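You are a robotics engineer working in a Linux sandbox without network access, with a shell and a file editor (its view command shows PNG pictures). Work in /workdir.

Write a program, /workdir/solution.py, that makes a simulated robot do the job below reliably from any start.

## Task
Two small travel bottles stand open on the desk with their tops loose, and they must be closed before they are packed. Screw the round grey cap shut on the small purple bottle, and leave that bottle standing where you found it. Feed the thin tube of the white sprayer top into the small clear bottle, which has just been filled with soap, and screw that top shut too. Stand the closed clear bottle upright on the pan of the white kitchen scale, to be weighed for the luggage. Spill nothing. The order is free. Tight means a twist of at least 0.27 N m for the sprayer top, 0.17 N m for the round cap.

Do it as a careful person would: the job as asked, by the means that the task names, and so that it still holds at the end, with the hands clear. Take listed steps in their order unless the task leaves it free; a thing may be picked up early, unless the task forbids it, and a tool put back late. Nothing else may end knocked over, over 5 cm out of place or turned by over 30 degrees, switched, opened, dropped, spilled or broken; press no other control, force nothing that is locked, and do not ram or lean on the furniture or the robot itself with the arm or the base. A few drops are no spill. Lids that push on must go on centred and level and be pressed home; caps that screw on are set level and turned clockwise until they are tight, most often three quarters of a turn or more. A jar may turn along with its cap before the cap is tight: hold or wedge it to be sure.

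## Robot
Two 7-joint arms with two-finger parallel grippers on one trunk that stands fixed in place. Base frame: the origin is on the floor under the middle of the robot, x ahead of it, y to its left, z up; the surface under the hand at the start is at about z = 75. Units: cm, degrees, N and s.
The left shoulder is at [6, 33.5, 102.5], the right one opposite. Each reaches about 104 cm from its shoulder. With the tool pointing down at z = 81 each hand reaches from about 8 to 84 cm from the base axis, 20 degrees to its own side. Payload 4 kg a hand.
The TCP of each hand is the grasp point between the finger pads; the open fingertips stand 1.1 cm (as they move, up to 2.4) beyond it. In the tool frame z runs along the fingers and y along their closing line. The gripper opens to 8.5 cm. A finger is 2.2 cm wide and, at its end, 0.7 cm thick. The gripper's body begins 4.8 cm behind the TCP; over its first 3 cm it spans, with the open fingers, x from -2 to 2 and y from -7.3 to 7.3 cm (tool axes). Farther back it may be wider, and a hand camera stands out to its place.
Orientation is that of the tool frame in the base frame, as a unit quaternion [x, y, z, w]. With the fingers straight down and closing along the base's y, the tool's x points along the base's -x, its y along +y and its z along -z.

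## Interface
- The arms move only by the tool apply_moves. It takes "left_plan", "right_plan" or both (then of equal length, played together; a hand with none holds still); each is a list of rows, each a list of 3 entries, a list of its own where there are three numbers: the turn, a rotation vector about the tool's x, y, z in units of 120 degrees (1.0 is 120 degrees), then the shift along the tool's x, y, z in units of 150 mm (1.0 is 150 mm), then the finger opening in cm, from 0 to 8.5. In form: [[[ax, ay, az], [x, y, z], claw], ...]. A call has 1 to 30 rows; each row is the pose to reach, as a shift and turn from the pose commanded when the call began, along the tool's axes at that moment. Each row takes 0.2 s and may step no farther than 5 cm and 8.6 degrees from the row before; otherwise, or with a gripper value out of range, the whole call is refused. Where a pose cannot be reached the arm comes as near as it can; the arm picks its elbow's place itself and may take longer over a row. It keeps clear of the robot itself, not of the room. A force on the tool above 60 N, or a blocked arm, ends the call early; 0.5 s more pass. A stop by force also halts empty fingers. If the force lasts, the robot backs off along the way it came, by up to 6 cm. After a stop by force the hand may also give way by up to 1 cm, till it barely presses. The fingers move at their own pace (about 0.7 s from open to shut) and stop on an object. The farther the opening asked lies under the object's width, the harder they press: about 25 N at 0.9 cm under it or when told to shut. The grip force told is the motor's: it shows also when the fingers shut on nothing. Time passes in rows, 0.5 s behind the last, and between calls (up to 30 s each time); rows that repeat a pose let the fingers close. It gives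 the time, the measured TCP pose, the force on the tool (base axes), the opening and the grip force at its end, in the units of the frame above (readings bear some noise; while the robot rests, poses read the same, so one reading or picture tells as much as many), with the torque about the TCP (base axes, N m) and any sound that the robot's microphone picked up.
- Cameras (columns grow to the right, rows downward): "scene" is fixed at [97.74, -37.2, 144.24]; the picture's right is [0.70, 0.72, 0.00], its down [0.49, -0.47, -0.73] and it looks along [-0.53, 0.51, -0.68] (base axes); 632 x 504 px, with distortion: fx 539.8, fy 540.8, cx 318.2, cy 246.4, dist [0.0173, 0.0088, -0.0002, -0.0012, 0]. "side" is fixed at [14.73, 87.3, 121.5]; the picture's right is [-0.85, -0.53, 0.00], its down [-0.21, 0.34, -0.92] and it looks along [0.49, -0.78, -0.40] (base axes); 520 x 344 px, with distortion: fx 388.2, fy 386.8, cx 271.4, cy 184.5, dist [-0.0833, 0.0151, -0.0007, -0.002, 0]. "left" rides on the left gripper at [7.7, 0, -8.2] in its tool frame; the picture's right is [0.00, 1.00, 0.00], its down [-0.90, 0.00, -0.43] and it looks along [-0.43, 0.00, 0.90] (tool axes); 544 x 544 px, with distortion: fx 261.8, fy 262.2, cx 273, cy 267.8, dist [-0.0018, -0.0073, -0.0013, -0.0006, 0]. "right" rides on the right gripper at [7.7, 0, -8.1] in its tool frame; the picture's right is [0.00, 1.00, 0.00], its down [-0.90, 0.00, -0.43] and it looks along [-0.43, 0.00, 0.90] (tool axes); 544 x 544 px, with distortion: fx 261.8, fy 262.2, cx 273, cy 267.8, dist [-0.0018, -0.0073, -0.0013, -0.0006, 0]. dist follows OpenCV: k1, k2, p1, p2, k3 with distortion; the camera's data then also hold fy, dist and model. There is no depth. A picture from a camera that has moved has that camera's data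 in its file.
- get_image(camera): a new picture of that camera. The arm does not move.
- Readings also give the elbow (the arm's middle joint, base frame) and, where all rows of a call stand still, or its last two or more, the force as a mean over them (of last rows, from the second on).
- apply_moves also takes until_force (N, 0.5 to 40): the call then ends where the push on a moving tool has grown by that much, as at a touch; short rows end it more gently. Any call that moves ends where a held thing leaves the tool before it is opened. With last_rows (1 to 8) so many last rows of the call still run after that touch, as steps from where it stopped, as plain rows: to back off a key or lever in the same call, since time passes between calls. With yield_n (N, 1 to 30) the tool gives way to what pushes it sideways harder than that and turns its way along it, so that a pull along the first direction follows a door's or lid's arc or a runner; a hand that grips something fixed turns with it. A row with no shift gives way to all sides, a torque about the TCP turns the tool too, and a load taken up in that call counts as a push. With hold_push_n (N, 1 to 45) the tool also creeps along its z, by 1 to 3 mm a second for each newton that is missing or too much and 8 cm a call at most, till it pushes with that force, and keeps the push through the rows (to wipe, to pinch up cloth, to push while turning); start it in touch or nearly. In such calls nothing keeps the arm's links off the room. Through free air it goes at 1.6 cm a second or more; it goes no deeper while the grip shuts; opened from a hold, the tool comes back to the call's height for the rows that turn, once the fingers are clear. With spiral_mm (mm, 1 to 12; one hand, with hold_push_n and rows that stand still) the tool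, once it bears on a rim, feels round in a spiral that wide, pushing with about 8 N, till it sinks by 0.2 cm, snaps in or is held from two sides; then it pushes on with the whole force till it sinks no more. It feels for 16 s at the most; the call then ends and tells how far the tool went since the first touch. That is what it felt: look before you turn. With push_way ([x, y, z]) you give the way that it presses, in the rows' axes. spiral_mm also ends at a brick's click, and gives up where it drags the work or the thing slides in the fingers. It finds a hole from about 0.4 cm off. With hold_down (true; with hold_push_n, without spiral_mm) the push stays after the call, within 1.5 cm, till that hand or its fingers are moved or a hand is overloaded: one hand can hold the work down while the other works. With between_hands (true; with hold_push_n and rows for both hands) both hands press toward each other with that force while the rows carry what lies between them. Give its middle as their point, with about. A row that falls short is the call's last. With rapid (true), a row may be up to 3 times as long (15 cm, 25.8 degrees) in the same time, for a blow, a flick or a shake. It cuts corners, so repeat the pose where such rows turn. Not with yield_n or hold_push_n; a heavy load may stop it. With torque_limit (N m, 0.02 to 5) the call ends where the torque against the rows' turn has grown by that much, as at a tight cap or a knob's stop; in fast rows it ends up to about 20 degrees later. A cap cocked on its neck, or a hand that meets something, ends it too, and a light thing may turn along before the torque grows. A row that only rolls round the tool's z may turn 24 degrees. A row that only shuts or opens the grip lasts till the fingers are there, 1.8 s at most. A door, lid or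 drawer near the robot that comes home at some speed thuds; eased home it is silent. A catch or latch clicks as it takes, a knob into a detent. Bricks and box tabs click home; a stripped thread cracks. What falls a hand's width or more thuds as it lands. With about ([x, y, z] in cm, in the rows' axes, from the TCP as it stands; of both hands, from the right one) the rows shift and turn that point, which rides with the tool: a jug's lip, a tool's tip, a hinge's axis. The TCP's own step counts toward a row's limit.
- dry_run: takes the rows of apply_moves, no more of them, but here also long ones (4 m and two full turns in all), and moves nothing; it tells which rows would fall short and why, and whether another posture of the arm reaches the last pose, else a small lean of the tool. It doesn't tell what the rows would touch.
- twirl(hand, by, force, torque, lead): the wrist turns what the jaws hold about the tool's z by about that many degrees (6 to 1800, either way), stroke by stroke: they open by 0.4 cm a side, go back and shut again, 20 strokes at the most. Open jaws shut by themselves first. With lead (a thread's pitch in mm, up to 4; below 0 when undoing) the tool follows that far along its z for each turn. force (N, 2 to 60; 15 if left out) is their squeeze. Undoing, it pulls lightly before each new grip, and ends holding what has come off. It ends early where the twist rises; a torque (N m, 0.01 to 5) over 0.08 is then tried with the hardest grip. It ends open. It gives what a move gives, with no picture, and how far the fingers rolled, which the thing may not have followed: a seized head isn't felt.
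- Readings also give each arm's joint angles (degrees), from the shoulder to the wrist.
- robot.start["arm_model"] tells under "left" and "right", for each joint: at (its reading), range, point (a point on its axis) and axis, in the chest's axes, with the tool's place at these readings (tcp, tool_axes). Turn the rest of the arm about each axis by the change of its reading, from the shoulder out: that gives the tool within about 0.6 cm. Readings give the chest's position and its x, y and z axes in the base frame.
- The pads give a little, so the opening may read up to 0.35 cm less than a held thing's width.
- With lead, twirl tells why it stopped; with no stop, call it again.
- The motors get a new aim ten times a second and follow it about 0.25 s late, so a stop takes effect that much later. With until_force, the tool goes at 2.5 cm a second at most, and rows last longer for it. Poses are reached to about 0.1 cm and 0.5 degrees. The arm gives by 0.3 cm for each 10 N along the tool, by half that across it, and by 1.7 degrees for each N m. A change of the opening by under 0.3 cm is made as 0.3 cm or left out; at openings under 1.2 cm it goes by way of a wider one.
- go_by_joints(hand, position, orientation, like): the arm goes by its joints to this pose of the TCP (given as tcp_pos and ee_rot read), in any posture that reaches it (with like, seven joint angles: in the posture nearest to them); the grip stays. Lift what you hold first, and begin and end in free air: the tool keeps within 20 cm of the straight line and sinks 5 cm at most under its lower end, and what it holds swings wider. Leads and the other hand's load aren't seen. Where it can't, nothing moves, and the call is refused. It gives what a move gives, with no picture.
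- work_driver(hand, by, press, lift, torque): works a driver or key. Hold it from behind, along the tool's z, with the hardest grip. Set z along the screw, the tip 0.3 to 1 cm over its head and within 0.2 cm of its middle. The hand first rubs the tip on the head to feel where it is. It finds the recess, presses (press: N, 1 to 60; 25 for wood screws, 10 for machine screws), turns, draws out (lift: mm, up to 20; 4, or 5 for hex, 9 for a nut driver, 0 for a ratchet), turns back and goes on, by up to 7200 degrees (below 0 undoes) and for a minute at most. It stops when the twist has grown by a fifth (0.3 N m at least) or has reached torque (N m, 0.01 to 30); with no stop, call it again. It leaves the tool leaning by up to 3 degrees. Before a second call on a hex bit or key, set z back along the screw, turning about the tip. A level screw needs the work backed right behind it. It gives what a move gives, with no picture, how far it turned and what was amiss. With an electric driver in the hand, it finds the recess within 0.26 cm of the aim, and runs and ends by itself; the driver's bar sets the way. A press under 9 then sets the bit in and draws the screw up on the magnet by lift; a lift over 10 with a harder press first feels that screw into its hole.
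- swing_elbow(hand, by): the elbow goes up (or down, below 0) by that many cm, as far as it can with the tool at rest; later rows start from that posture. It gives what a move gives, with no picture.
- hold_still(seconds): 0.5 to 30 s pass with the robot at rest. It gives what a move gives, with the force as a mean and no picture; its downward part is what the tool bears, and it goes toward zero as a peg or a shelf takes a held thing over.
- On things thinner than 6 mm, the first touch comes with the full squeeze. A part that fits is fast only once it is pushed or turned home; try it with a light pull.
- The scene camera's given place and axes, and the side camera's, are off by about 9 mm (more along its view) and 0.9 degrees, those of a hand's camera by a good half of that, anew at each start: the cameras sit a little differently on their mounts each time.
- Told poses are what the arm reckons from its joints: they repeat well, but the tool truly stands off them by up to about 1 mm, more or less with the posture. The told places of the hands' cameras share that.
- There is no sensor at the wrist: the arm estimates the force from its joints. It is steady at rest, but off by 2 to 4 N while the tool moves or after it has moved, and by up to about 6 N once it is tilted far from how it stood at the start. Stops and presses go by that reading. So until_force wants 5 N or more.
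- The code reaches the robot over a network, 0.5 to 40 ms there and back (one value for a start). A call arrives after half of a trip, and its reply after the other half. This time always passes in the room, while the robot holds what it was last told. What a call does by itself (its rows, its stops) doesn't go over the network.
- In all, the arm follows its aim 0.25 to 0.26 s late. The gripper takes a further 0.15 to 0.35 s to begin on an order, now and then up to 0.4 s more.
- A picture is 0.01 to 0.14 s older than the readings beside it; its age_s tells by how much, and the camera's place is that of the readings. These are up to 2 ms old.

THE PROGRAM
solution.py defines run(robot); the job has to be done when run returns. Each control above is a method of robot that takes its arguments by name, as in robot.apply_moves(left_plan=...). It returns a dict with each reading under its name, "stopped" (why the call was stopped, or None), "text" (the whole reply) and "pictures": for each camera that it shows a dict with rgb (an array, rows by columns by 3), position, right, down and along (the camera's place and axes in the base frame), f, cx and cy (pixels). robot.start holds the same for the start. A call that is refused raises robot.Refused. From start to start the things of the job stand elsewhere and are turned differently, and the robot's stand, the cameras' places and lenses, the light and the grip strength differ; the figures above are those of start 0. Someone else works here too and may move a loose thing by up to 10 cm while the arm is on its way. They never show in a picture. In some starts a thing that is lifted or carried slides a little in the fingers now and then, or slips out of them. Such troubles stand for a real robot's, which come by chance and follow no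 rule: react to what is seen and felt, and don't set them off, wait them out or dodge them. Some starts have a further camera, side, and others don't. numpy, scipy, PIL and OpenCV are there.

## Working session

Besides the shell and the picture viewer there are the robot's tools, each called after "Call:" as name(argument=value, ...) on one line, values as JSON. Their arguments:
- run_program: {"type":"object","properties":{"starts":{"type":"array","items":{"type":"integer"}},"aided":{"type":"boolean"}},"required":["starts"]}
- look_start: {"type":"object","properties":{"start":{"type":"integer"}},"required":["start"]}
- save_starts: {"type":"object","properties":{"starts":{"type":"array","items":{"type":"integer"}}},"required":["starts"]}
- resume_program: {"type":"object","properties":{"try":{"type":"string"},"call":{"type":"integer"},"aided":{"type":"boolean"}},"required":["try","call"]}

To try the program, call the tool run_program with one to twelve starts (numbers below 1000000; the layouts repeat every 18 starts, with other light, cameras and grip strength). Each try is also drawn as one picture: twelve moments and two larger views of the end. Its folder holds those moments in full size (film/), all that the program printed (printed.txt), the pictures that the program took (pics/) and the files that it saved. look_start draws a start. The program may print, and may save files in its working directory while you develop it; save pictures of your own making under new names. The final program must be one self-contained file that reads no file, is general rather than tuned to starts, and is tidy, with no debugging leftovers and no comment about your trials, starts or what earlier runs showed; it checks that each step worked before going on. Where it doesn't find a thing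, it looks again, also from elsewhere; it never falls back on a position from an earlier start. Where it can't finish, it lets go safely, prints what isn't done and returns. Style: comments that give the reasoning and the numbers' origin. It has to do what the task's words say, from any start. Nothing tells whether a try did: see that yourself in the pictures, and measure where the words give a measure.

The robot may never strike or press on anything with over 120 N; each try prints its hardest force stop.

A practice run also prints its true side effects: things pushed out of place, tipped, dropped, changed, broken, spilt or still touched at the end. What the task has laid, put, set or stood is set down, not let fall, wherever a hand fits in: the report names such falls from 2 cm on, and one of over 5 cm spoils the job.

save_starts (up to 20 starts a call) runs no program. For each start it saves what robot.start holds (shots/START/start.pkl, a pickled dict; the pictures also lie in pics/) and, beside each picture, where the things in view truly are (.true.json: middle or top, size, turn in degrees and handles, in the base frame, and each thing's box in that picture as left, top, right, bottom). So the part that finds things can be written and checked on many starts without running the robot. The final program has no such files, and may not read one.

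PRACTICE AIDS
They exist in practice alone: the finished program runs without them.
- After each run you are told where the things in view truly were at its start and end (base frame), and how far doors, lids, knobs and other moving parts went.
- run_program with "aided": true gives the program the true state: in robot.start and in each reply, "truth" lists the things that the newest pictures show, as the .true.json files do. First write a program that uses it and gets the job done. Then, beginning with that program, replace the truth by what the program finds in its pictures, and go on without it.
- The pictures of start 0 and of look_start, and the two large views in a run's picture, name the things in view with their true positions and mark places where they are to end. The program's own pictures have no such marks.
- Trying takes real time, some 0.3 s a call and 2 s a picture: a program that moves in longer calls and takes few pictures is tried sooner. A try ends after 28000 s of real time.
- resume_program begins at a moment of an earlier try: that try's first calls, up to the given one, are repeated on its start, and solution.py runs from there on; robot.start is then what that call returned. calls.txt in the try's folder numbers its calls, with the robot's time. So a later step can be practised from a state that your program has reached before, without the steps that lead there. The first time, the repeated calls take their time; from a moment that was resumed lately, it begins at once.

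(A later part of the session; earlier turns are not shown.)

Call:
run_program(starts=[1,2,3,4,5,9,10,11,12,14,15,16], aided=true)

```text
start 1: the program ran to its end; ended at 14 s after 11 calls; force stops 0; side effects: none; picture: runs/013_start1/film.png
truly, at the start (base frame, cm): cooling lotion bottle middle [68.8, 9.7, 78.7], turned 44.0 degrees; travel spray bottle middle [86.1, -8.6, 78.9], turned -11.0 degrees; kitchen scale pan top [64.8, 36.8, 76.8], turned -90.0 degrees; round cap middle [57.0, -7.0, 76.5], turned -90.0 degrees; kitchen scale tare button middle [54.4, 31.3, 76.9], slid to -0.0 (shut 0.0, open 0.2); kitchen scale middle [63.0, 36.8, 75.9], turned -90.0 degrees; clear sprayer hood middle [71.5, -2.1, 76.1], turned -24.0 degrees; sprayer button middle [71.5, -2.2, 76.1], slid to -0.0 (shut 0.0, open 0.4); sprayer top middle [74.1, 1.7, 76.6], turned -24.0 degrees
truly, at the end (base frame, cm): cooling lotion bottle middle [68.8, 9.7, 78.7], turned 44.0 degrees; travel spray bottle middle [86.1, -8.6, 78.9], turned -11.0 degrees; kitchen scale pan top [64.8, 36.8, 76.8], turned -90.0 degrees; round cap middle [57.0, -7.0, 76.5], turned -90.0 degrees; sprayer top middle [74.1, 1.7, 76.6], turned -24.0 degrees; sprayer button middle [71.5, -2.2, 76.1], slid to -0.0 (shut 0.0, open 0.4); clear sprayer hood middle [71.5, -2.1, 76.1], turned -24.0 degrees; kitchen scale tare button middle [54.4, 31.3, 76.9], slid to -0.0 (shut 0.0, open 0.2); kitchen scale middle [63.0, 36.8, 75.9], turned -90.0 degrees; crumpled tissue middle [87.2, 31.9, 75.7], its own corners [[80.5, 33.2, 76.0], [85.8, 25.5, 75.8], [93.8, 29.9, 75.6], [90.3, 38.6, 75.5]], 74% lying open; hand soap pump middle [97.6, -18.6, 93.7], slid to -0.0 (shut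 0.0, open 1.3); hand soap bottle collar middle [98.4, -19.3, 83.6], turned -132.0 degrees; hand soap bottle middle [98.4, -19.3, 82.8], turned -132.0 degrees; pointed cap middle [97.7, -6.5, 84.1], turned -90.0 degrees; saline bottle middle [97.7, -6.5, 78.7], turned -90.0 degrees; leather pouch middle [100.3, 9.8, 78.9]
truly, parts that move: kitchen scale tare button slides from 0 (shut) to 2 (open) mm: -0 at the start, -0 to -0 on the way, -0 at the end; sprayer button slides from 0 (shut) to 4 (open) mm: -0 at the start, -0 to -0 on the way, -0 at the end; right desk drawer slides from 0 (shut) to 350 (open) mm: 0 at the start, 0 to 0 on the way, 0 at the end; hand soap pump slides from 0 (shut) to 13 (open) mm: -0 at the start, -0 to -0 on the way, -0 at the end

start 2: the program ran to its end; ended at 14 s after 11 calls; force stops 0; side effects: none; picture: runs/013_start2/film.png
truly, at the start (base frame, cm): cooling lotion bottle middle [43.4, 3.9, 78.7], turned -97.0 degrees; travel spray bottle middle [76.7, -12.1, 78.9], turned -172.0 degrees; kitchen scale pan top [59.8, 15.9, 76.8], turned -90.0 degrees; kitchen scale tare button middle [49.4, 10.4, 76.9], slid to -0.0 (shut 0.0, open 0.2); kitchen scale middle [58.0, 15.9, 75.9], turned -90.0 degrees; round cap middle [52.0, -7.0, 76.5], turned -90.0 degrees; sprayer top middle [69.1, 1.7, 76.6], turned -24.0 degrees; sprayer button middle [66.5, -2.2, 76.1], slid to -0.0 (shut 0.0, open 0.4); clear sprayer hood middle [66.5, -2.1, 76.1], turned -24.0 degrees
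truly, at the end (base frame, cm): cooling lotion bottle middle [43.4, 3.9, 78.7], turned -97.0 degrees; travel spray bottle middle [76.7, -12.1, 78.9], turned -172.0 degrees; kitchen scale pan top [59.8, 15.9, 76.8], turned -90.0 degrees; kitchen scale middle [58.0, 15.9, 75.9], turned -90.0 degrees; sprayer top middle [69.1, 1.7, 76.6], turned -24.0 degrees; kitchen scale tare button middle [49.4, 10.4, 76.9], slid to -0.0 (shut 0.0, open 0.2); sprayer button middle [66.5, -2.2, 76.1], slid to -0.0 (shut 0.0, open 0.4); clear sprayer hood middle [66.5, -2.1, 76.1], turned -24.0 degrees; round cap middle [52.0, -7.0, 76.5], turned -90.0 degrees; hand soap pump middle [92.6, -18.6, 93.7], slid to -0.0 (shut 0.0, open 1.3); hand soap bottle collar middle [93.4, -19.3, 83.6], turned -132.0 degrees; crumpled tissue middle [82.2, 31.9, 75.7], its own corners [[75.5, 33.2, 76.0], [80.8, 25.4, 75.8], [88.8, 29.9, 75.6], [85.3, 38.6, 75.5]], 74% lying open; hand soap bottle middle [93.4, -19.3, 82.8], turned -132.0 degrees; pointed cap middle [92.6, -6.5, 84.1], turned -90.0 degrees; saline bottle middle [92.6, -6.5, 78.7], turned -90.0 degrees; leather pouch middle [95.3, 9.8, 78.9]
truly, parts that move: kitchen scale tare button slides from 0 (shut) to 2 (open) mm: -0 at the start, -0 to -0 on the way, -0 at the end; sprayer button slides from 0 (shut) to 4 (open) mm: -0 at the start, -0 to -0 on the way, -0 at the end; right desk drawer slides from 0 (shut) to 350 (open) mm: 0 at the start, 0 to 0 on the way, 0 at the end; hand soap pump slides from 0 (shut) to 13 (open) mm: -0 at the start, -0 to -0 on the way, -0 at the end

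start 3: the program ran to its end; ended at 14 s after 11 calls; force stops 0; side effects: none; picture: runs/013_start3/film.png
truly, at the start (base frame, cm): cooling lotion bottle middle [44.5, -7.9, 78.7], turned -68.0 degrees; travel spray bottle middle [81.2, 1.4, 78.9], turned 166.0 degrees; kitchen scale pan top [59.8, 5.3, 76.8], turned -90.0 degrees; kitchen scale tare button middle [49.4, -0.2, 76.9], slid to -0.0 (shut 0.0, open 0.2); round cap middle [52.0, -17.0, 76.5], turned -90.0 degrees; kitchen scale middle [58.0, 5.3, 75.9], turned -90.0 degrees; clear sprayer hood middle [66.5, -12.1, 76.1], turned -24.0 degrees; sprayer button middle [66.5, -12.2, 76.1], slid to -0.0 (shut 0.0, open 0.4); sprayer top middle [69.1, -8.3, 76.6], turned -24.0 degrees
truly, at the end (base frame, cm): cooling lotion bottle middle [44.5, -7.9, 78.7], turned -68.0 degrees; travel spray bottle middle [81.2, 1.4, 78.9], turned 166.0 degrees; kitchen scale pan top [59.8, 5.3, 76.8], turned -90.0 degrees; clear sprayer hood middle [66.5, -12.1, 76.1], turned -24.0 degrees; sprayer button middle [66.5, -12.2, 76.1], slid to -0.0 (shut 0.0, open 0.4); sprayer top middle [69.1, -8.3, 76.6], turned -24.0 degrees; kitchen scale middle [58.0, 5.3, 75.9], turned -90.0 degrees; round cap middle [52.0, -17.0, 76.5], turned -90.0 degrees; crumpled tissue middle [82.2, 21.9, 75.7], its own corners [[75.5, 23.2, 76.0], [80.8, 15.4, 75.8], [88.8, 19.9, 75.6], [85.3, 28.6, 75.5]], 74% lying open; kitchen scale tare button middle [49.4, -0.2, 76.9], slid to -0.0 (shut 0.0, open 0.2); right desk drawer middle [59.0, -10.3, 64.9], slid to 0.0 (shut 0.0, open 35.0); pointed cap middle [92.6, -16.5, 84.1], turned -90.0 degrees; hand soap pump middle [92.6, -28.6, 93.7], slid to -0.0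 (shut 0.0, open 1.3); saline bottle middle [92.6, -16.5, 78.7], turned -90.0 degrees; hand soap bottle collar middle [93.4, -29.3, 83.6], turned -132.0 degrees; hand soap bottle middle [93.4, -29.3, 82.8], turned -132.0 degrees
truly, parts that move: kitchen scale tare button slides from 0 (shut) to 2 (open) mm: -0 at the start, -0 to -0 on the way, -0 at the end; sprayer button slides from 0 (shut) to 4 (open) mm: -0 at the start, -0 to -0 on the way, -0 at the end; right desk drawer slides from 0 (shut) to 350 (open) mm: 0 at the start, 0 to 0 on the way, 0 at the end; hand soap pump slides from 0 (shut) to 13 (open) mm: -0 at the start, -0 to -0 on the way, -0 at the end

start 4: the program ran to its end; ended at 12 s after 11 calls; force stops 0; side effects: none; picture: runs/013_start4/film.png
truly, at the start (base frame, cm): cooling lotion bottle middle [36.9, -27.7, 78.7], turned 77.0 degrees; travel spray bottle middle [70.2, -5.6, 78.9], turned 4.0 degrees; kitchen scale pan top [54.8, 1.5, 76.8], turned -90.0 degrees; kitchen scale middle [53.0, 1.5, 75.9], turned -90.0 degrees; kitchen scale tare button middle [44.4, -4.0, 76.9], slid to -0.0 (shut 0.0, open 0.2); round cap middle [47.0, -17.0, 76.5], turned -90.0 degrees; sprayer top middle [64.1, -8.3, 76.6], turned -24.0 degrees; sprayer button middle [61.5, -12.2, 76.1], slid to -0.0 (shut 0.0, open 0.4); clear sprayer hood middle [61.5, -12.1, 76.1], turned -24.0 degrees
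truly, at the end (base frame, cm): cooling lotion bottle middle [36.9, -27.7, 78.7], turned 77.0 degrees; travel spray bottle middle [70.2, -5.6, 78.9], turned 4.0 degrees; kitchen scale pan top [54.8, 1.5, 76.8], turned -90.0 degrees; clear sprayer hood middle [61.5, -12.1, 76.1], turned -24.0 degrees; sprayer button middle [61.5, -12.2, 76.1], slid to -0.0 (shut 0.0, open 0.4); sprayer top middle [64.1, -8.3, 76.6], turned -24.0 degrees; crumpled tissue middle [77.2, 21.9, 75.7], its own corners [[70.5, 23.2, 76.0], [75.8, 15.5, 75.8], [83.8, 19.9, 75.6], [80.3, 28.6, 75.5]], 74% lying open; kitchen scale middle [53.0, 1.5, 75.9], turned -90.0 degrees; round cap middle [47.0, -17.0, 76.5], turned -90.0 degrees; pointed cap middle [87.6, -16.5, 84.1], turned -90.0 degrees; hand soap pump middle [87.6, -28.6, 93.7], slid to -0.0 (shut 0.0, open 1.3); saline bottle middle [87.6, -16.5, 78.7], turned -90.0 degrees; hand soap bottle middle [88.4, -29.3, 82.8], turned -132.0 degrees; kitchen scale tare button middle [44.4, -4.0, 76.9], slid to -0.0 (shut 0.0, open 0.2); hair tie middle [83.5, 31.5, 75.2]; USB plug middle [91.6, 14.6, 75.8], turned 82.0 degrees
truly, parts that move: kitchen scale tare button slides from 0 (shut) to 2 (open) mm: -0 at the start, -0 to -0 on the way, -0 at the end; sprayer button slides from 0 (shut) to 4 (open) mm: -0 at the start, -0 to -0 on the way, -0 at the end; right desk drawer slides from 0 (shut) to 350 (open) mm: 0 at the start, 0 to 0 on the way, 0 at the end; hand soap pump slides from 0 (shut) to 13 (open) mm: -0 at the start, -0 to -0 on the way, -0 at the end

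start 5: the program ran to its end; ended at 12 s after 11 calls; force stops 0; side effects: none; picture: runs/013_start5/film.png
truly, at the start (base frame, cm): cooling lotion bottle middle [44.5, -17.6, 78.7], turned 137.0 degrees; travel spray bottle middle [77.5, -29.3, 78.9], turned 139.0 degrees; kitchen scale pan top [59.8, 5.1, 76.8], turned -90.0 degrees; kitchen scale tare button middle [49.4, -0.4, 76.9], slid to -0.0 (shut 0.0, open 0.2); kitchen scale middle [58.0, 5.1, 75.9], turned -90.0 degrees; round cap middle [52.0, -17.0, 76.5], turned -90.0 degrees; sprayer top middle [69.1, -8.3, 76.6], turned -24.0 degrees; sprayer button middle [66.5, -12.2, 76.1], slid to -0.0 (shut 0.0, open 0.4); clear sprayer hood middle [66.5, -12.1, 76.1], turned -24.0 degrees
truly, at the end (base frame, cm): cooling lotion bottle middle [44.5, -17.6, 78.7], turned 137.0 degrees; travel spray bottle middle [77.5, -29.3, 78.9], turned 139.0 degrees; kitchen scale pan top [59.8, 5.1, 76.8], turned -90.0 degrees; clear sprayer hood middle [66.5, -12.1, 76.1], turned -24.0 degrees; sprayer button middle [66.5, -12.2, 76.1], slid to -0.0 (shut 0.0, open 0.4); sprayer top middle [69.1, -8.3, 76.6], turned -24.0 degrees; kitchen scale middle [58.0, 5.1, 75.9], turned -90.0 degrees; round cap middle [52.0, -17.0, 76.5], turned -90.0 degrees; crumpled tissue middle [82.2, 21.9, 75.7], its own corners [[75.5, 23.2, 76.0], [80.8, 15.4, 75.8], [88.8, 19.9, 75.6], [85.3, 28.6, 75.5]], 74% lying open; kitchen scale tare button middle [49.4, -0.4, 76.9], slid to -0.0 (shut 0.0, open 0.2); right desk drawer middle [59.0, -10.3, 64.9], slid to 0.0 (shut 0.0, open 35.0); pointed cap middle [92.6, -16.5, 84.1], turned -90.0 degrees; hand soap pump middle [92.6, -28.6, 93.7], slid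 to -0.0 (shut 0.0, open 1.3); saline bottle middle [92.6, -16.5, 78.7], turned -90.0 degrees; hand soap bottle collar middle [93.4, -29.3, 83.6], turned -132.0 degrees; hand soap bottle middle [93.4, -29.3, 82.8], turned -132.0 degrees
truly, parts that move: kitchen scale tare button slides from 0 (shut) to 2 (open) mm: -0 at the start, -0 to -0 on the way, -0 at the end; sprayer button slides from 0 (shut) to 4 (open) mm: -0 at the start, -0 to -0 on the way, -0 at the end; right desk drawer slides from 0 (shut) to 350 (open) mm: 0 at the start, 0 to 0 on the way, 0 at the end; hand soap pump slides from 0 (shut) to 13 (open) mm: -0 at the start, -0 to -0 on the way, -0 at the end

start 9: the program ran to its end; ended at 13 s after 11 calls; force stops 0; side effects: none; picture: runs/013_start9/film.png
truly, at the start (base frame, cm): cooling lotion bottle middle [62.5, 6.3, 78.7], turned 104.0 degrees; travel spray bottle middle [90.4, 1.7, 78.9], turned 91.0 degrees; kitchen scale pan top [55.0, 24.0, 76.8], turned -90.0 degrees; kitchen scale tare button middle [44.6, 18.5, 76.9], slid to -0.0 (shut 0.0, open 0.2); kitchen scale middle [53.2, 24.0, 75.9], turned -90.0 degrees; round cap middle [57.0, -12.0, 76.5], turned -90.0 degrees; sprayer top middle [74.1, -3.3, 76.6], turned -24.0 degrees; sprayer button middle [71.5, -7.2, 76.1], slid to -0.0 (shut 0.0, open 0.4); clear sprayer hood middle [71.5, -7.1, 76.1], turned -24.0 degrees
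truly, at the end (base frame, cm): cooling lotion bottle middle [62.5, 6.3, 78.7], turned 104.0 degrees; travel spray bottle middle [90.4, 1.7, 78.9], turned 91.0 degrees; kitchen scale pan top [55.0, 24.0, 76.8], turned -90.0 degrees; round cap middle [57.0, -12.0, 76.5], turned -90.0 degrees; clear sprayer hood middle [71.5, -7.1, 76.1], turned -24.0 degrees; sprayer button middle [71.5, -7.2, 76.1], slid to -0.0 (shut 0.0, open 0.4); sprayer top middle [74.1, -3.3, 76.6], turned -24.0 degrees; kitchen scale middle [53.2, 24.0, 75.9], turned -90.0 degrees; kitchen scale tare button middle [44.6, 18.5, 76.9], slid to -0.0 (shut 0.0, open 0.2); crumpled tissue middle [87.2, 26.9, 75.7], its own corners [[80.5, 28.2, 76.0], [85.8, 20.4, 75.8], [93.8, 24.9, 75.6], [90.3, 33.6, 75.5]], 74% lying open; hand soap pump middle [97.6, -23.6, 93.7], slid to -0.0 (shut 0.0, open 1.3); hand soap bottle collar middle [98.4, -24.3, 83.6], turned -132.0 degrees; pointed cap middle [97.6, -11.5, 84.1], turned -90.0 degrees; hand soap bottle middle [98.4, -24.3, 82.8], turned -132.0 degrees; saline bottle middle [97.6, -11.5, 78.7], turned -90.0 degrees; leather pouch middle [100.3, 4.8, 78.9]
truly, parts that move: kitchen scale tare button slides from 0 (shut) to 2 (open) mm: -0 at the start, -0 to -0 on the way, -0 at the end; sprayer button slides from 0 (shut) to 4 (open) mm: -0 at the start, -0 to -0 on the way, -0 at the end; right desk drawer slides from 0 (shut) to 350 (open) mm: 0 at the start, 0 to 0 on the way, 0 at the end; hand soap pump slides from 0 (shut) to 13 (open) mm: -0 at the start, -0 to -0 on the way, -0 at the end

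start 10: the program ran to its end; ended at 13 s after 11 calls; force stops 0; side effects: none; picture: runs/013_start10/film.png
truly, at the start (base frame, cm): cooling lotion bottle middle [58.1, -31.5, 78.7], turned 142.0 degrees; travel spray bottle middle [78.5, -7.6, 78.9], turned 138.0 degrees; kitchen scale pan top [59.8, 10.8, 76.8], turned -90.0 degrees; kitchen scale tare button middle [49.4, 5.3, 76.9], slid to -0.0 (shut 0.0, open 0.2); kitchen scale middle [58.0, 10.8, 75.9], turned -90.0 degrees; round cap middle [52.0, -12.0, 76.5], turned -90.0 degrees; sprayer top middle [69.1, -3.3, 76.6], turned -24.0 degrees; sprayer button middle [66.5, -7.2, 76.1], slid to -0.0 (shut 0.0, open 0.4); clear sprayer hood middle [66.5, -7.1, 76.1], turned -24.0 degrees
truly, at the end (base frame, cm): cooling lotion bottle middle [58.1, -31.5, 78.7], turned 142.0 degrees; travel spray bottle middle [78.5, -7.6, 78.9], turned 138.0 degrees; kitchen scale pan top [59.8, 10.8, 76.8], turned -90.0 degrees; kitchen scale middle [58.0, 10.8, 75.9], turned -90.0 degrees; clear sprayer hood middle [66.5, -7.1, 76.1], turned -24.0 degrees; sprayer button middle [66.5, -7.2, 76.1], slid to -0.0 (shut 0.0, open 0.4); sprayer top middle [69.1, -3.3, 76.6], turned -24.0 degrees; round cap middle [52.0, -12.0, 76.5], turned -90.0 degrees; kitchen scale tare button middle [49.4, 5.3, 76.9], slid to -0.0 (shut 0.0, open 0.2); crumpled tissue middle [82.2, 26.9, 75.7], its own corners [[75.5, 28.2, 76.0], [80.8, 20.4, 75.8], [88.8, 24.9, 75.6], [85.3, 33.6, 75.5]], 74% lying open; hand soap pump middle [92.6, -23.6, 93.7], slid to -0.0 (shut 0.0, open 1.3); hand soap bottle collar middle [93.4, -24.3, 83.6], turned -132.0 degrees; pointed cap middle [92.6, -11.5, 84.1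], turned -90.0 degrees; hand soap bottle middle [93.4, -24.3, 82.8], turned -132.0 degrees; saline bottle middle [92.6, -11.5, 78.7], turned -90.0 degrees; leather pouch middle [95.3, 4.8, 78.9]
truly, parts that move: kitchen scale tare button slides from 0 (shut) to 2 (open) mm: -0 at the start, -0 to -0 on the way, -0 at the end; sprayer button slides from 0 (shut) to 4 (open) mm: -0 at the start, -0 to -0 on the way, -0 at the end; right desk drawer slides from 0 (shut) to 350 (open) mm: 0 at the start, 0 to 0 on the way, 0 at the end; hand soap pump slides from 0 (shut) to 13 (open) mm: -0 at the start, -0 to -0 on the way, -0 at the end

start 11: the program ran to its end; ended at 13 s after 11 calls; force stops 0; side effects: none; picture: runs/013_start11/film.png
truly, at the start (base frame, cm): cooling lotion bottle middle [63.2, -29.3, 78.7], turned 14.0 degrees; travel spray bottle middle [80.6, 18.8, 78.9], turned 91.0 degrees; kitchen scale pan top [64.8, 10.1, 76.8], turned -90.0 degrees; kitchen scale tare button middle [54.4, 4.6, 76.9], slid to -0.0 (shut 0.0, open 0.2); kitchen scale middle [63.0, 10.1, 75.9], turned -90.0 degrees; round cap middle [57.0, -7.0, 76.5], turned -90.0 degrees; sprayer top middle [74.1, 1.7, 76.6], turned -24.0 degrees; sprayer button middle [71.5, -2.2, 76.1], slid to -0.0 (shut 0.0, open 0.4); clear sprayer hood middle [71.5, -2.1, 76.1], turned -24.0 degrees
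truly, at the end (base frame, cm): cooling lotion bottle middle [63.2, -29.3, 78.7], turned 14.0 degrees; travel spray bottle middle [80.6, 18.8, 78.9], turned 91.0 degrees; kitchen scale pan top [64.8, 10.1, 76.8], turned -90.0 degrees; kitchen scale middle [63.0, 10.1, 75.9], turned -90.0 degrees; kitchen scale tare button middle [54.4, 4.6, 76.9], slid to -0.0 (shut 0.0, open 0.2); round cap middle [57.0, -7.0, 76.5], turned -90.0 degrees; sprayer top middle [74.1, 1.7, 76.6], turned -24.0 degrees; sprayer button middle [71.5, -2.2, 76.1], slid to -0.0 (shut 0.0, open 0.4); clear sprayer hood middle [71.5, -2.1, 76.1], turned -24.0 degrees; crumpled tissue middle [87.2, 31.9, 75.7], its own corners [[80.5, 33.2, 76.0], [85.8, 25.4, 75.8], [93.8, 29.9, 75.6], [90.3, 38.6, 75.5]], 74% lying open; hand soap pump middle [97.6, -18.6, 93.7], slid to -0.0 (shut 0.0, open 1.3); hand soap bottle collar middle [98.4, -19.3, 83.6], turned -132.0 degrees; hand soap bottle middle [98.4, -19.3, 82.8], turned -132.0 degrees; pointed cap middle [97.6, -6.5, 84.1], turned -90.0 degrees; saline bottle middle [97.6, -6.5, 78.7], turned -90.0 degrees; leather pouch middle [100.3, 9.8, 78.9]
truly, parts that move: kitchen scale tare button slides from 0 (shut) to 2 (open) mm: -0 at the start, -0 to -0 on the way, -0 at the end; sprayer button slides from 0 (shut) to 4 (open) mm: -0 at the start, -0 to -0 on the way, -0 at the end; right desk drawer slides from 0 (shut) to 350 (open) mm: 0 at the start, 0 to 0 on the way, 0 at the end; hand soap pump slides from 0 (shut) to 13 (open) mm: -0 at the start, -0 to -0 on the way, -0 at the end

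start 12: the program ran to its end; ended at 14 s after 11 calls; force stops 0; side effects: none; picture: runs/013_start12/film.png
truly, at the start (base frame, cm): cooling lotion bottle middle [51.9, 14.8, 78.7], turned 130.0 degrees; travel spray bottle middle [76.6, 5.4, 78.9], turned -104.0 degrees; kitchen scale pan top [44.7, 29.0, 76.8], turned -90.0 degrees; kitchen scale middle [42.9, 29.0, 75.9], turned -90.0 degrees; kitchen scale tare button middle [34.3, 23.5, 76.9], slid to -0.0 (shut 0.0, open 0.2); round cap middle [47.0, -7.0, 76.5], turned -90.0 degrees; crumpled tissue middle [77.2, 31.9, 75.7], its own corners [[70.5, 33.2, 76.0], [75.8, 25.5, 75.8], [83.8, 29.9, 75.6], [80.3, 38.6, 75.5]], 74% lying open; clear sprayer hood middle [61.5, -2.1, 76.1], turned -24.0 degrees; sprayer button middle [61.5, -2.2, 76.1], slid to -0.0 (shut 0.0, open 0.4); sprayer top middle [64.1, 1.7, 76.6], turned -24.0 degrees; tissue middle [75.8, 52.9, 75.4], its own corners [[71.0, 62.9, 75.0], [67.9, 44.3, 75.4], [73.8, 51.2, 76.1], [84.7, 60.4, 75.1]], 85% lying open
truly, at the end (base frame, cm): cooling lotion bottle middle [51.9, 14.8, 78.7], turned 130.0 degrees; travel spray bottle middle [76.6, 5.4, 78.9], turned -104.0 degrees; kitchen scale pan top [44.7, 29.0, 76.8], turned -90.0 degrees; sprayer top middle [64.1, 1.7, 76.6], turned -24.0 degrees; sprayer button middle [61.5, -2.2, 76.1], slid to -0.0 (shut 0.0, open 0.4); clear sprayer hood middle [61.5, -2.1, 76.1], turned -24.0 degrees; hand soap pump middle [87.6, -18.6, 93.7], slid to -0.0 (shut 0.0, open 1.3); hand soap bottle collar middle [88.4, -19.3, 83.6], turned -132.0 degrees; hand soap bottle middle [88.4, -19.3, 82.8], turned -132.0 degrees; round cap middle [47.0, -7.0, 76.5],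 turned -90.0 degrees; crumpled tissue middle [77.2, 31.9, 75.7], its own corners [[70.5, 33.2, 76.0], [75.8, 25.5, 75.8], [83.8, 29.9, 75.6], [80.3, 38.6, 75.5]], 74% lying open; pointed cap middle [87.6, -6.5, 84.1], turned -90.0 degrees; leather pouch middle [90.3, 9.8, 78.9]; saline bottle middle [87.6, -6.5, 78.7], turned -90.0 degrees; kitchen scale middle [42.9, 29.0, 75.9], turned -90.0 degrees; USB plug middle [91.6, 24.6, 75.8], turned 82.0 degrees
truly, parts that move: kitchen scale tare button slides from 0 (shut) to 2 (open) mm: -0 at the start, -0 to -0 on the way, -0 at the end; sprayer button slides from 0 (shut) to 4 (open) mm: -0 at the start, -0 to -0 on the way, -0 at the end; right desk drawer slides from 0 (shut) to 350 (open) mm: 0 at the start, 0 to 0 on the way, 0 at the end; hand soap pump slides from 0 (shut) to 13 (open) mm: -0 at the start, -0 to -0 on the way, -0 at the end

start 14: the program ran to its end; ended at 11 s after 11 calls; force stops 0; side effects: none; picture: runs/013_start14/film.png
truly, at the start (base frame, cm): cooling lotion bottle middle [62.7, -18.2, 78.7], turned -78.0 degrees; travel spray bottle middle [74.6, -29.0, 78.9], turned -109.0 degrees; kitchen scale pan top [59.8, 10.1, 76.8], turned -90.0 degrees; kitchen scale tare button middle [49.4, 4.6, 76.9], slid to -0.0 (shut 0.0, open 0.2); kitchen scale middle [58.0, 10.1, 75.9], turned -90.0 degrees; round cap middle [52.0, -17.0, 76.5], turned -90.0 degrees; sprayer top middle [63.7, -20.6, 76.5], turned -67.0 degrees; sprayer button middle [68.1, -19.0, 76.1], slid to -0.0 (shut 0.0, open 0.4); clear sprayer hood middle [68.0, -19.0, 76.1], turned -67.0 degrees
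truly, at the end (base frame, cm): cooling lotion bottle middle [62.7, -18.2, 78.7], turned -78.0 degrees; travel spray bottle middle [74.6, -29.0, 78.9], turned -109.0 degrees; kitchen scale pan top [59.8, 10.1, 76.8], turned -90.0 degrees; sprayer top middle [63.7, -20.6, 76.5], turned -67.0 degrees; sprayer button middle [68.1, -19.0, 76.1], slid to -0.0 (shut 0.0, open 0.4); clear sprayer hood middle [68.0, -19.0, 76.1], turned -67.0 degrees; kitchen scale middle [58.0, 10.1, 75.9], turned -90.0 degrees; round cap middle [52.0, -17.0, 76.5], turned -90.0 degrees; kitchen scale tare button middle [49.4, 4.6, 76.9], slid to -0.0 (shut 0.0, open 0.2); crumpled tissue middle [82.2, 21.9, 75.7], its own corners [[75.5, 23.2, 76.0], [80.8, 15.4, 75.8], [88.8, 19.9, 75.6], [85.3, 28.6, 75.5]], 74% lying open; right desk drawer middle [59.0, -10.3, 64.9], slid to 0.0 (shut 0.0, open 35.0); pointed cap middle [92.6, -16.5, 84.1], turned -90.0 degrees; hand soap pump middle [92.6, -28.6, 93.7], slid to -0.0 (shut 0.0, open 1.3); saline bottle middle [92.6, -16.5, 78.7], turned -90.0 degrees; hand soap bottle collar middle [93.4, -29.3, 83.6], turned -132.0 degrees; hand soap bottle middle [93.4, -29.3, 82.8], turned -132.0 degrees
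truly, parts that move: kitchen scale tare button slides from 0 (shut) to 2 (open) mm: -0 at the start, -0 to -0 on the way, -0 at the end; sprayer button slides from 0 (shut) to 4 (open) mm: -0 at the start, -0 to -0 on the way, -0 at the end; right desk drawer slides from 0 (shut) to 350 (open) mm: 0 at the start, 0 to 0 on the way, 0 at the end; hand soap pump slides from 0 (shut) to 13 (open) mm: -0 at the start, -0 to -0 on the way, -0 at the end

start 15: the program ran to its end; ended at 14 s after 11 calls; force stops 0; side effects: none; picture: runs/013_start15/film.png
truly, at the start (base frame, cm): cooling lotion bottle middle [66.6, 2.3, 78.7], turned -90.0 degrees; travel spray bottle middle [86.6, -11.3, 78.9], turned -173.0 degrees; kitchen scale pan top [64.8, 13.7, 76.8], turned -90.0 degrees; kitchen scale tare button middle [54.4, 8.2, 76.9], slid to -0.0 (shut 0.0, open 0.2); kitchen scale middle [63.0, 13.7, 75.9], turned -90.0 degrees; round cap middle [57.0, -12.0, 76.5], turned -90.0 degrees; sprayer top middle [74.1, -3.3, 76.6], turned -24.0 degrees; sprayer button middle [71.5, -7.2, 76.1], slid to -0.0 (shut 0.0, open 0.4); clear sprayer hood middle [71.5, -7.1, 76.1], turned -24.0 degrees
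truly, at the end (base frame, cm): cooling lotion bottle middle [66.6, 2.3, 78.7], turned -90.0 degrees; travel spray bottle middle [86.6, -11.3, 78.9], turned -173.0 degrees; kitchen scale pan top [64.8, 13.7, 76.8], turned -90.0 degrees; kitchen scale middle [63.0, 13.7, 75.9], turned -90.0 degrees; round cap middle [57.0, -12.0, 76.5], turned -90.0 degrees; kitchen scale tare button middle [54.4, 8.2, 76.9], slid to -0.0 (shut 0.0, open 0.2); clear sprayer hood middle [71.5, -7.1, 76.1], turned -24.0 degrees; sprayer button middle [71.5, -7.2, 76.1], slid to -0.0 (shut 0.0, open 0.4); sprayer top middle [74.1, -3.3, 76.6], turned -24.0 degrees; right desk drawer middle [64.0, -5.3, 64.9], slid to 0.0 (shut 0.0, open 35.0); crumpled tissue middle [87.2, 26.9, 75.7], its own corners [[80.5, 28.2, 76.0], [85.8, 20.4, 75.8], [93.8, 24.9, 75.6], [90.3, 33.6, 75.5]], 74% lying open; hand soap pump middle [97.6, -23.6, 93.7], slid to -0.0 (shut 0.0, open 1.3); hand soap bottle collar middle [98.4, -24.3, 83.6], turned -132.0 degrees; pointed cap middle [97.6, -11.5, 84.1], turned -90.0 degrees; hand soap bottle middle [98.4, -24.3, 82.8], turned -132.0 degrees; saline bottle middle [97.6, -11.5, 78.7], turned -90.0 degrees
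truly, parts that move: kitchen scale tare button slides from 0 (shut) to 2 (open) mm: -0 at the start, -0 to -0 on the way, -0 at the end; sprayer button slides from 0 (shut) to 4 (open) mm: -0 at the start, -0 to -0 on the way, -0 at the end; right desk drawer slides from 0 (shut) to 350 (open) mm: 0 at the start, 0 to 0 on the way, 0 at the end; hand soap pump slides from 0 (shut) to 13 (open) mm: -0 at the start, -0 to -0 on the way, -0 at the end

start 16: the program ran to its end; ended at 13 s after 11 calls; force stops 0; side effects: none; picture: runs/013_start16/film.png
truly, at the start (base frame, cm): cooling lotion bottle middle [41.9, 24.3, 78.7], turned 98.0 degrees; travel spray bottle middle [70.1, 7.5, 78.9], turned -62.0 degrees; kitchen scale pan top [59.8, 39.2, 76.8], turned -90.0 degrees; round cap middle [52.0, -12.0, 76.5], turned -90.0 degrees; kitchen scale tare button middle [49.4, 33.7, 76.9], slid to -0.0 (shut 0.0, open 0.2); clear sprayer hood middle [66.5, -7.1, 76.1], turned -24.0 degrees; sprayer button middle [66.5, -7.2, 76.1], slid to -0.0 (shut 0.0, open 0.4); sprayer top middle [69.1, -3.3, 76.6], turned -24.0 degrees; kitchen scale middle [58.0, 39.2, 75.9], turned -90.0 degrees; right desk drawer middle [59.0, -5.3, 64.9], slid to 0.0 (shut 0.0, open 35.0); hand soap pump middle [92.6, -23.6, 93.7], slid to -0.0 (shut 0.0, open 1.3); hand soap bottle collar middle [93.4, -24.3, 83.6], turned -132.0 degrees
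truly, at the end (base frame, cm): cooling lotion bottle middle [41.9, 24.3, 78.7], turned 98.0 degrees; travel spray bottle middle [70.1, 7.5, 78.9], turned -62.0 degrees; kitchen scale pan top [59.8, 39.2, 76.8], turned -90.0 degrees; clear sprayer hood middle [66.5, -7.1, 76.1], turned -24.0 degrees; sprayer button middle [66.5, -7.2, 76.1], slid to -0.0 (shut 0.0, open 0.4); sprayer top middle [69.1, -3.3, 76.6], turned -24.0 degrees; round cap middle [52.0, -12.0, 76.5], turned -90.0 degrees; crumpled tissue middle [82.2, 26.9, 75.7], its own corners [[75.5, 28.2, 76.0], [80.8, 20.4, 75.8], [88.8, 24.9, 75.6], [85.3, 33.6, 75.5]], 74% lying open; hand soap pump middle [92.6, -23.6, 93.7], slid to -0.0 (shut 0.0, open 1.3); kitchen scale tare button middle [49.4, 33.7, 76.9], slid to -0.0 (shut 0.0, open 0.2); hand soap bottle collar middle [93.4, -24.3, 83.6], turned -132.0 degrees; right desk drawer middle [59.0, -5.3, 64.9], slid to 0.0 (shut 0.0, open 35.0); pointed cap middle [92.6, -11.5, 84.1], turned -90.0 degrees; kitchen scale middle [58.0, 39.2, 75.9], turned -90.0 degrees; hand soap bottle middle [93.4, -24.3, 82.8], turned -132.0 degrees; saline bottle middle [92.6, -11.5, 78.7], turned -90.0 degrees
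truly, parts that move: kitchen scale tare button slides from 0 (shut) to 2 (open) mm: -0 at the start, -0 to -0 on the way, -0 at the end; sprayer button slides from 0 (shut) to 4 (open) mm: -0 at the start, -0 to -0 on the way, -0 at the end; right desk drawer slides from 0 (shut) to 350 (open) mm: 0 at the start, 0 to 0 on the way, 0 at the end; hand soap pump slides from 0 (shut) to 13 (open) mm: -0 at the start, -0 to -0 on the way, -0 at the end
```

```bash
cd /workdir; cat $(ls -d runs/* | tail -1)/log.txt; ls runs | tail -12 | tr '\n' ' '
```

```text
left [ 27.  -4.   1. 135.  31.  25. -51.] [9.2, -3.9, -15.5, 134.7, 29.0, 24.3, -49.1] [40.04, 24.05, 97.01] 8.1 5.7
right [ 44.  -1.   8. 132.  38.  29. -67.] [15.9, 0.0, -20.8, 131.5, 38.1, 29.0, -67.5] [39.96, -19.01, 96.97] 8.1 5.7
pics 8.3
left [ 39.  18.  20. 122.  20.  14. -39.] [20.0, 17.7, -3.8, 121.6, 45.3, 17.8, -63.9] [51.99, 19.88, 91.97] 10.6 10.3
right [ 40.  18.  20. 122.  21.  14. -42.] [17.1, 18.4, -9.1, 120.6, 48.9, 20.1, -68.5] [52.03, -18.99, 92.0] 10.6 10.3
pics 11.8
left [ 29.  34.   9.  97.  17.  23. -37.] [18.1, 34.8, -8.3, 95.8, 38.9, 27.0, -55.6] [65.05, 14.0, 89.99] 12.9 13.9
right [ 23.  32.   8. 100.  13.  19. -29.] [7.4, 33.6, -15.4, 99.3, 44.0, 25.5, -54.7] [65.04, -18.96, 90.03] 12.9 13.9
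pics 15.4
013_start1 013_start10 013_start11 013_start12 013_start14 013_start15 013_start16 013_start2 013_start3 013_start4 013_start5 013_start9 
```

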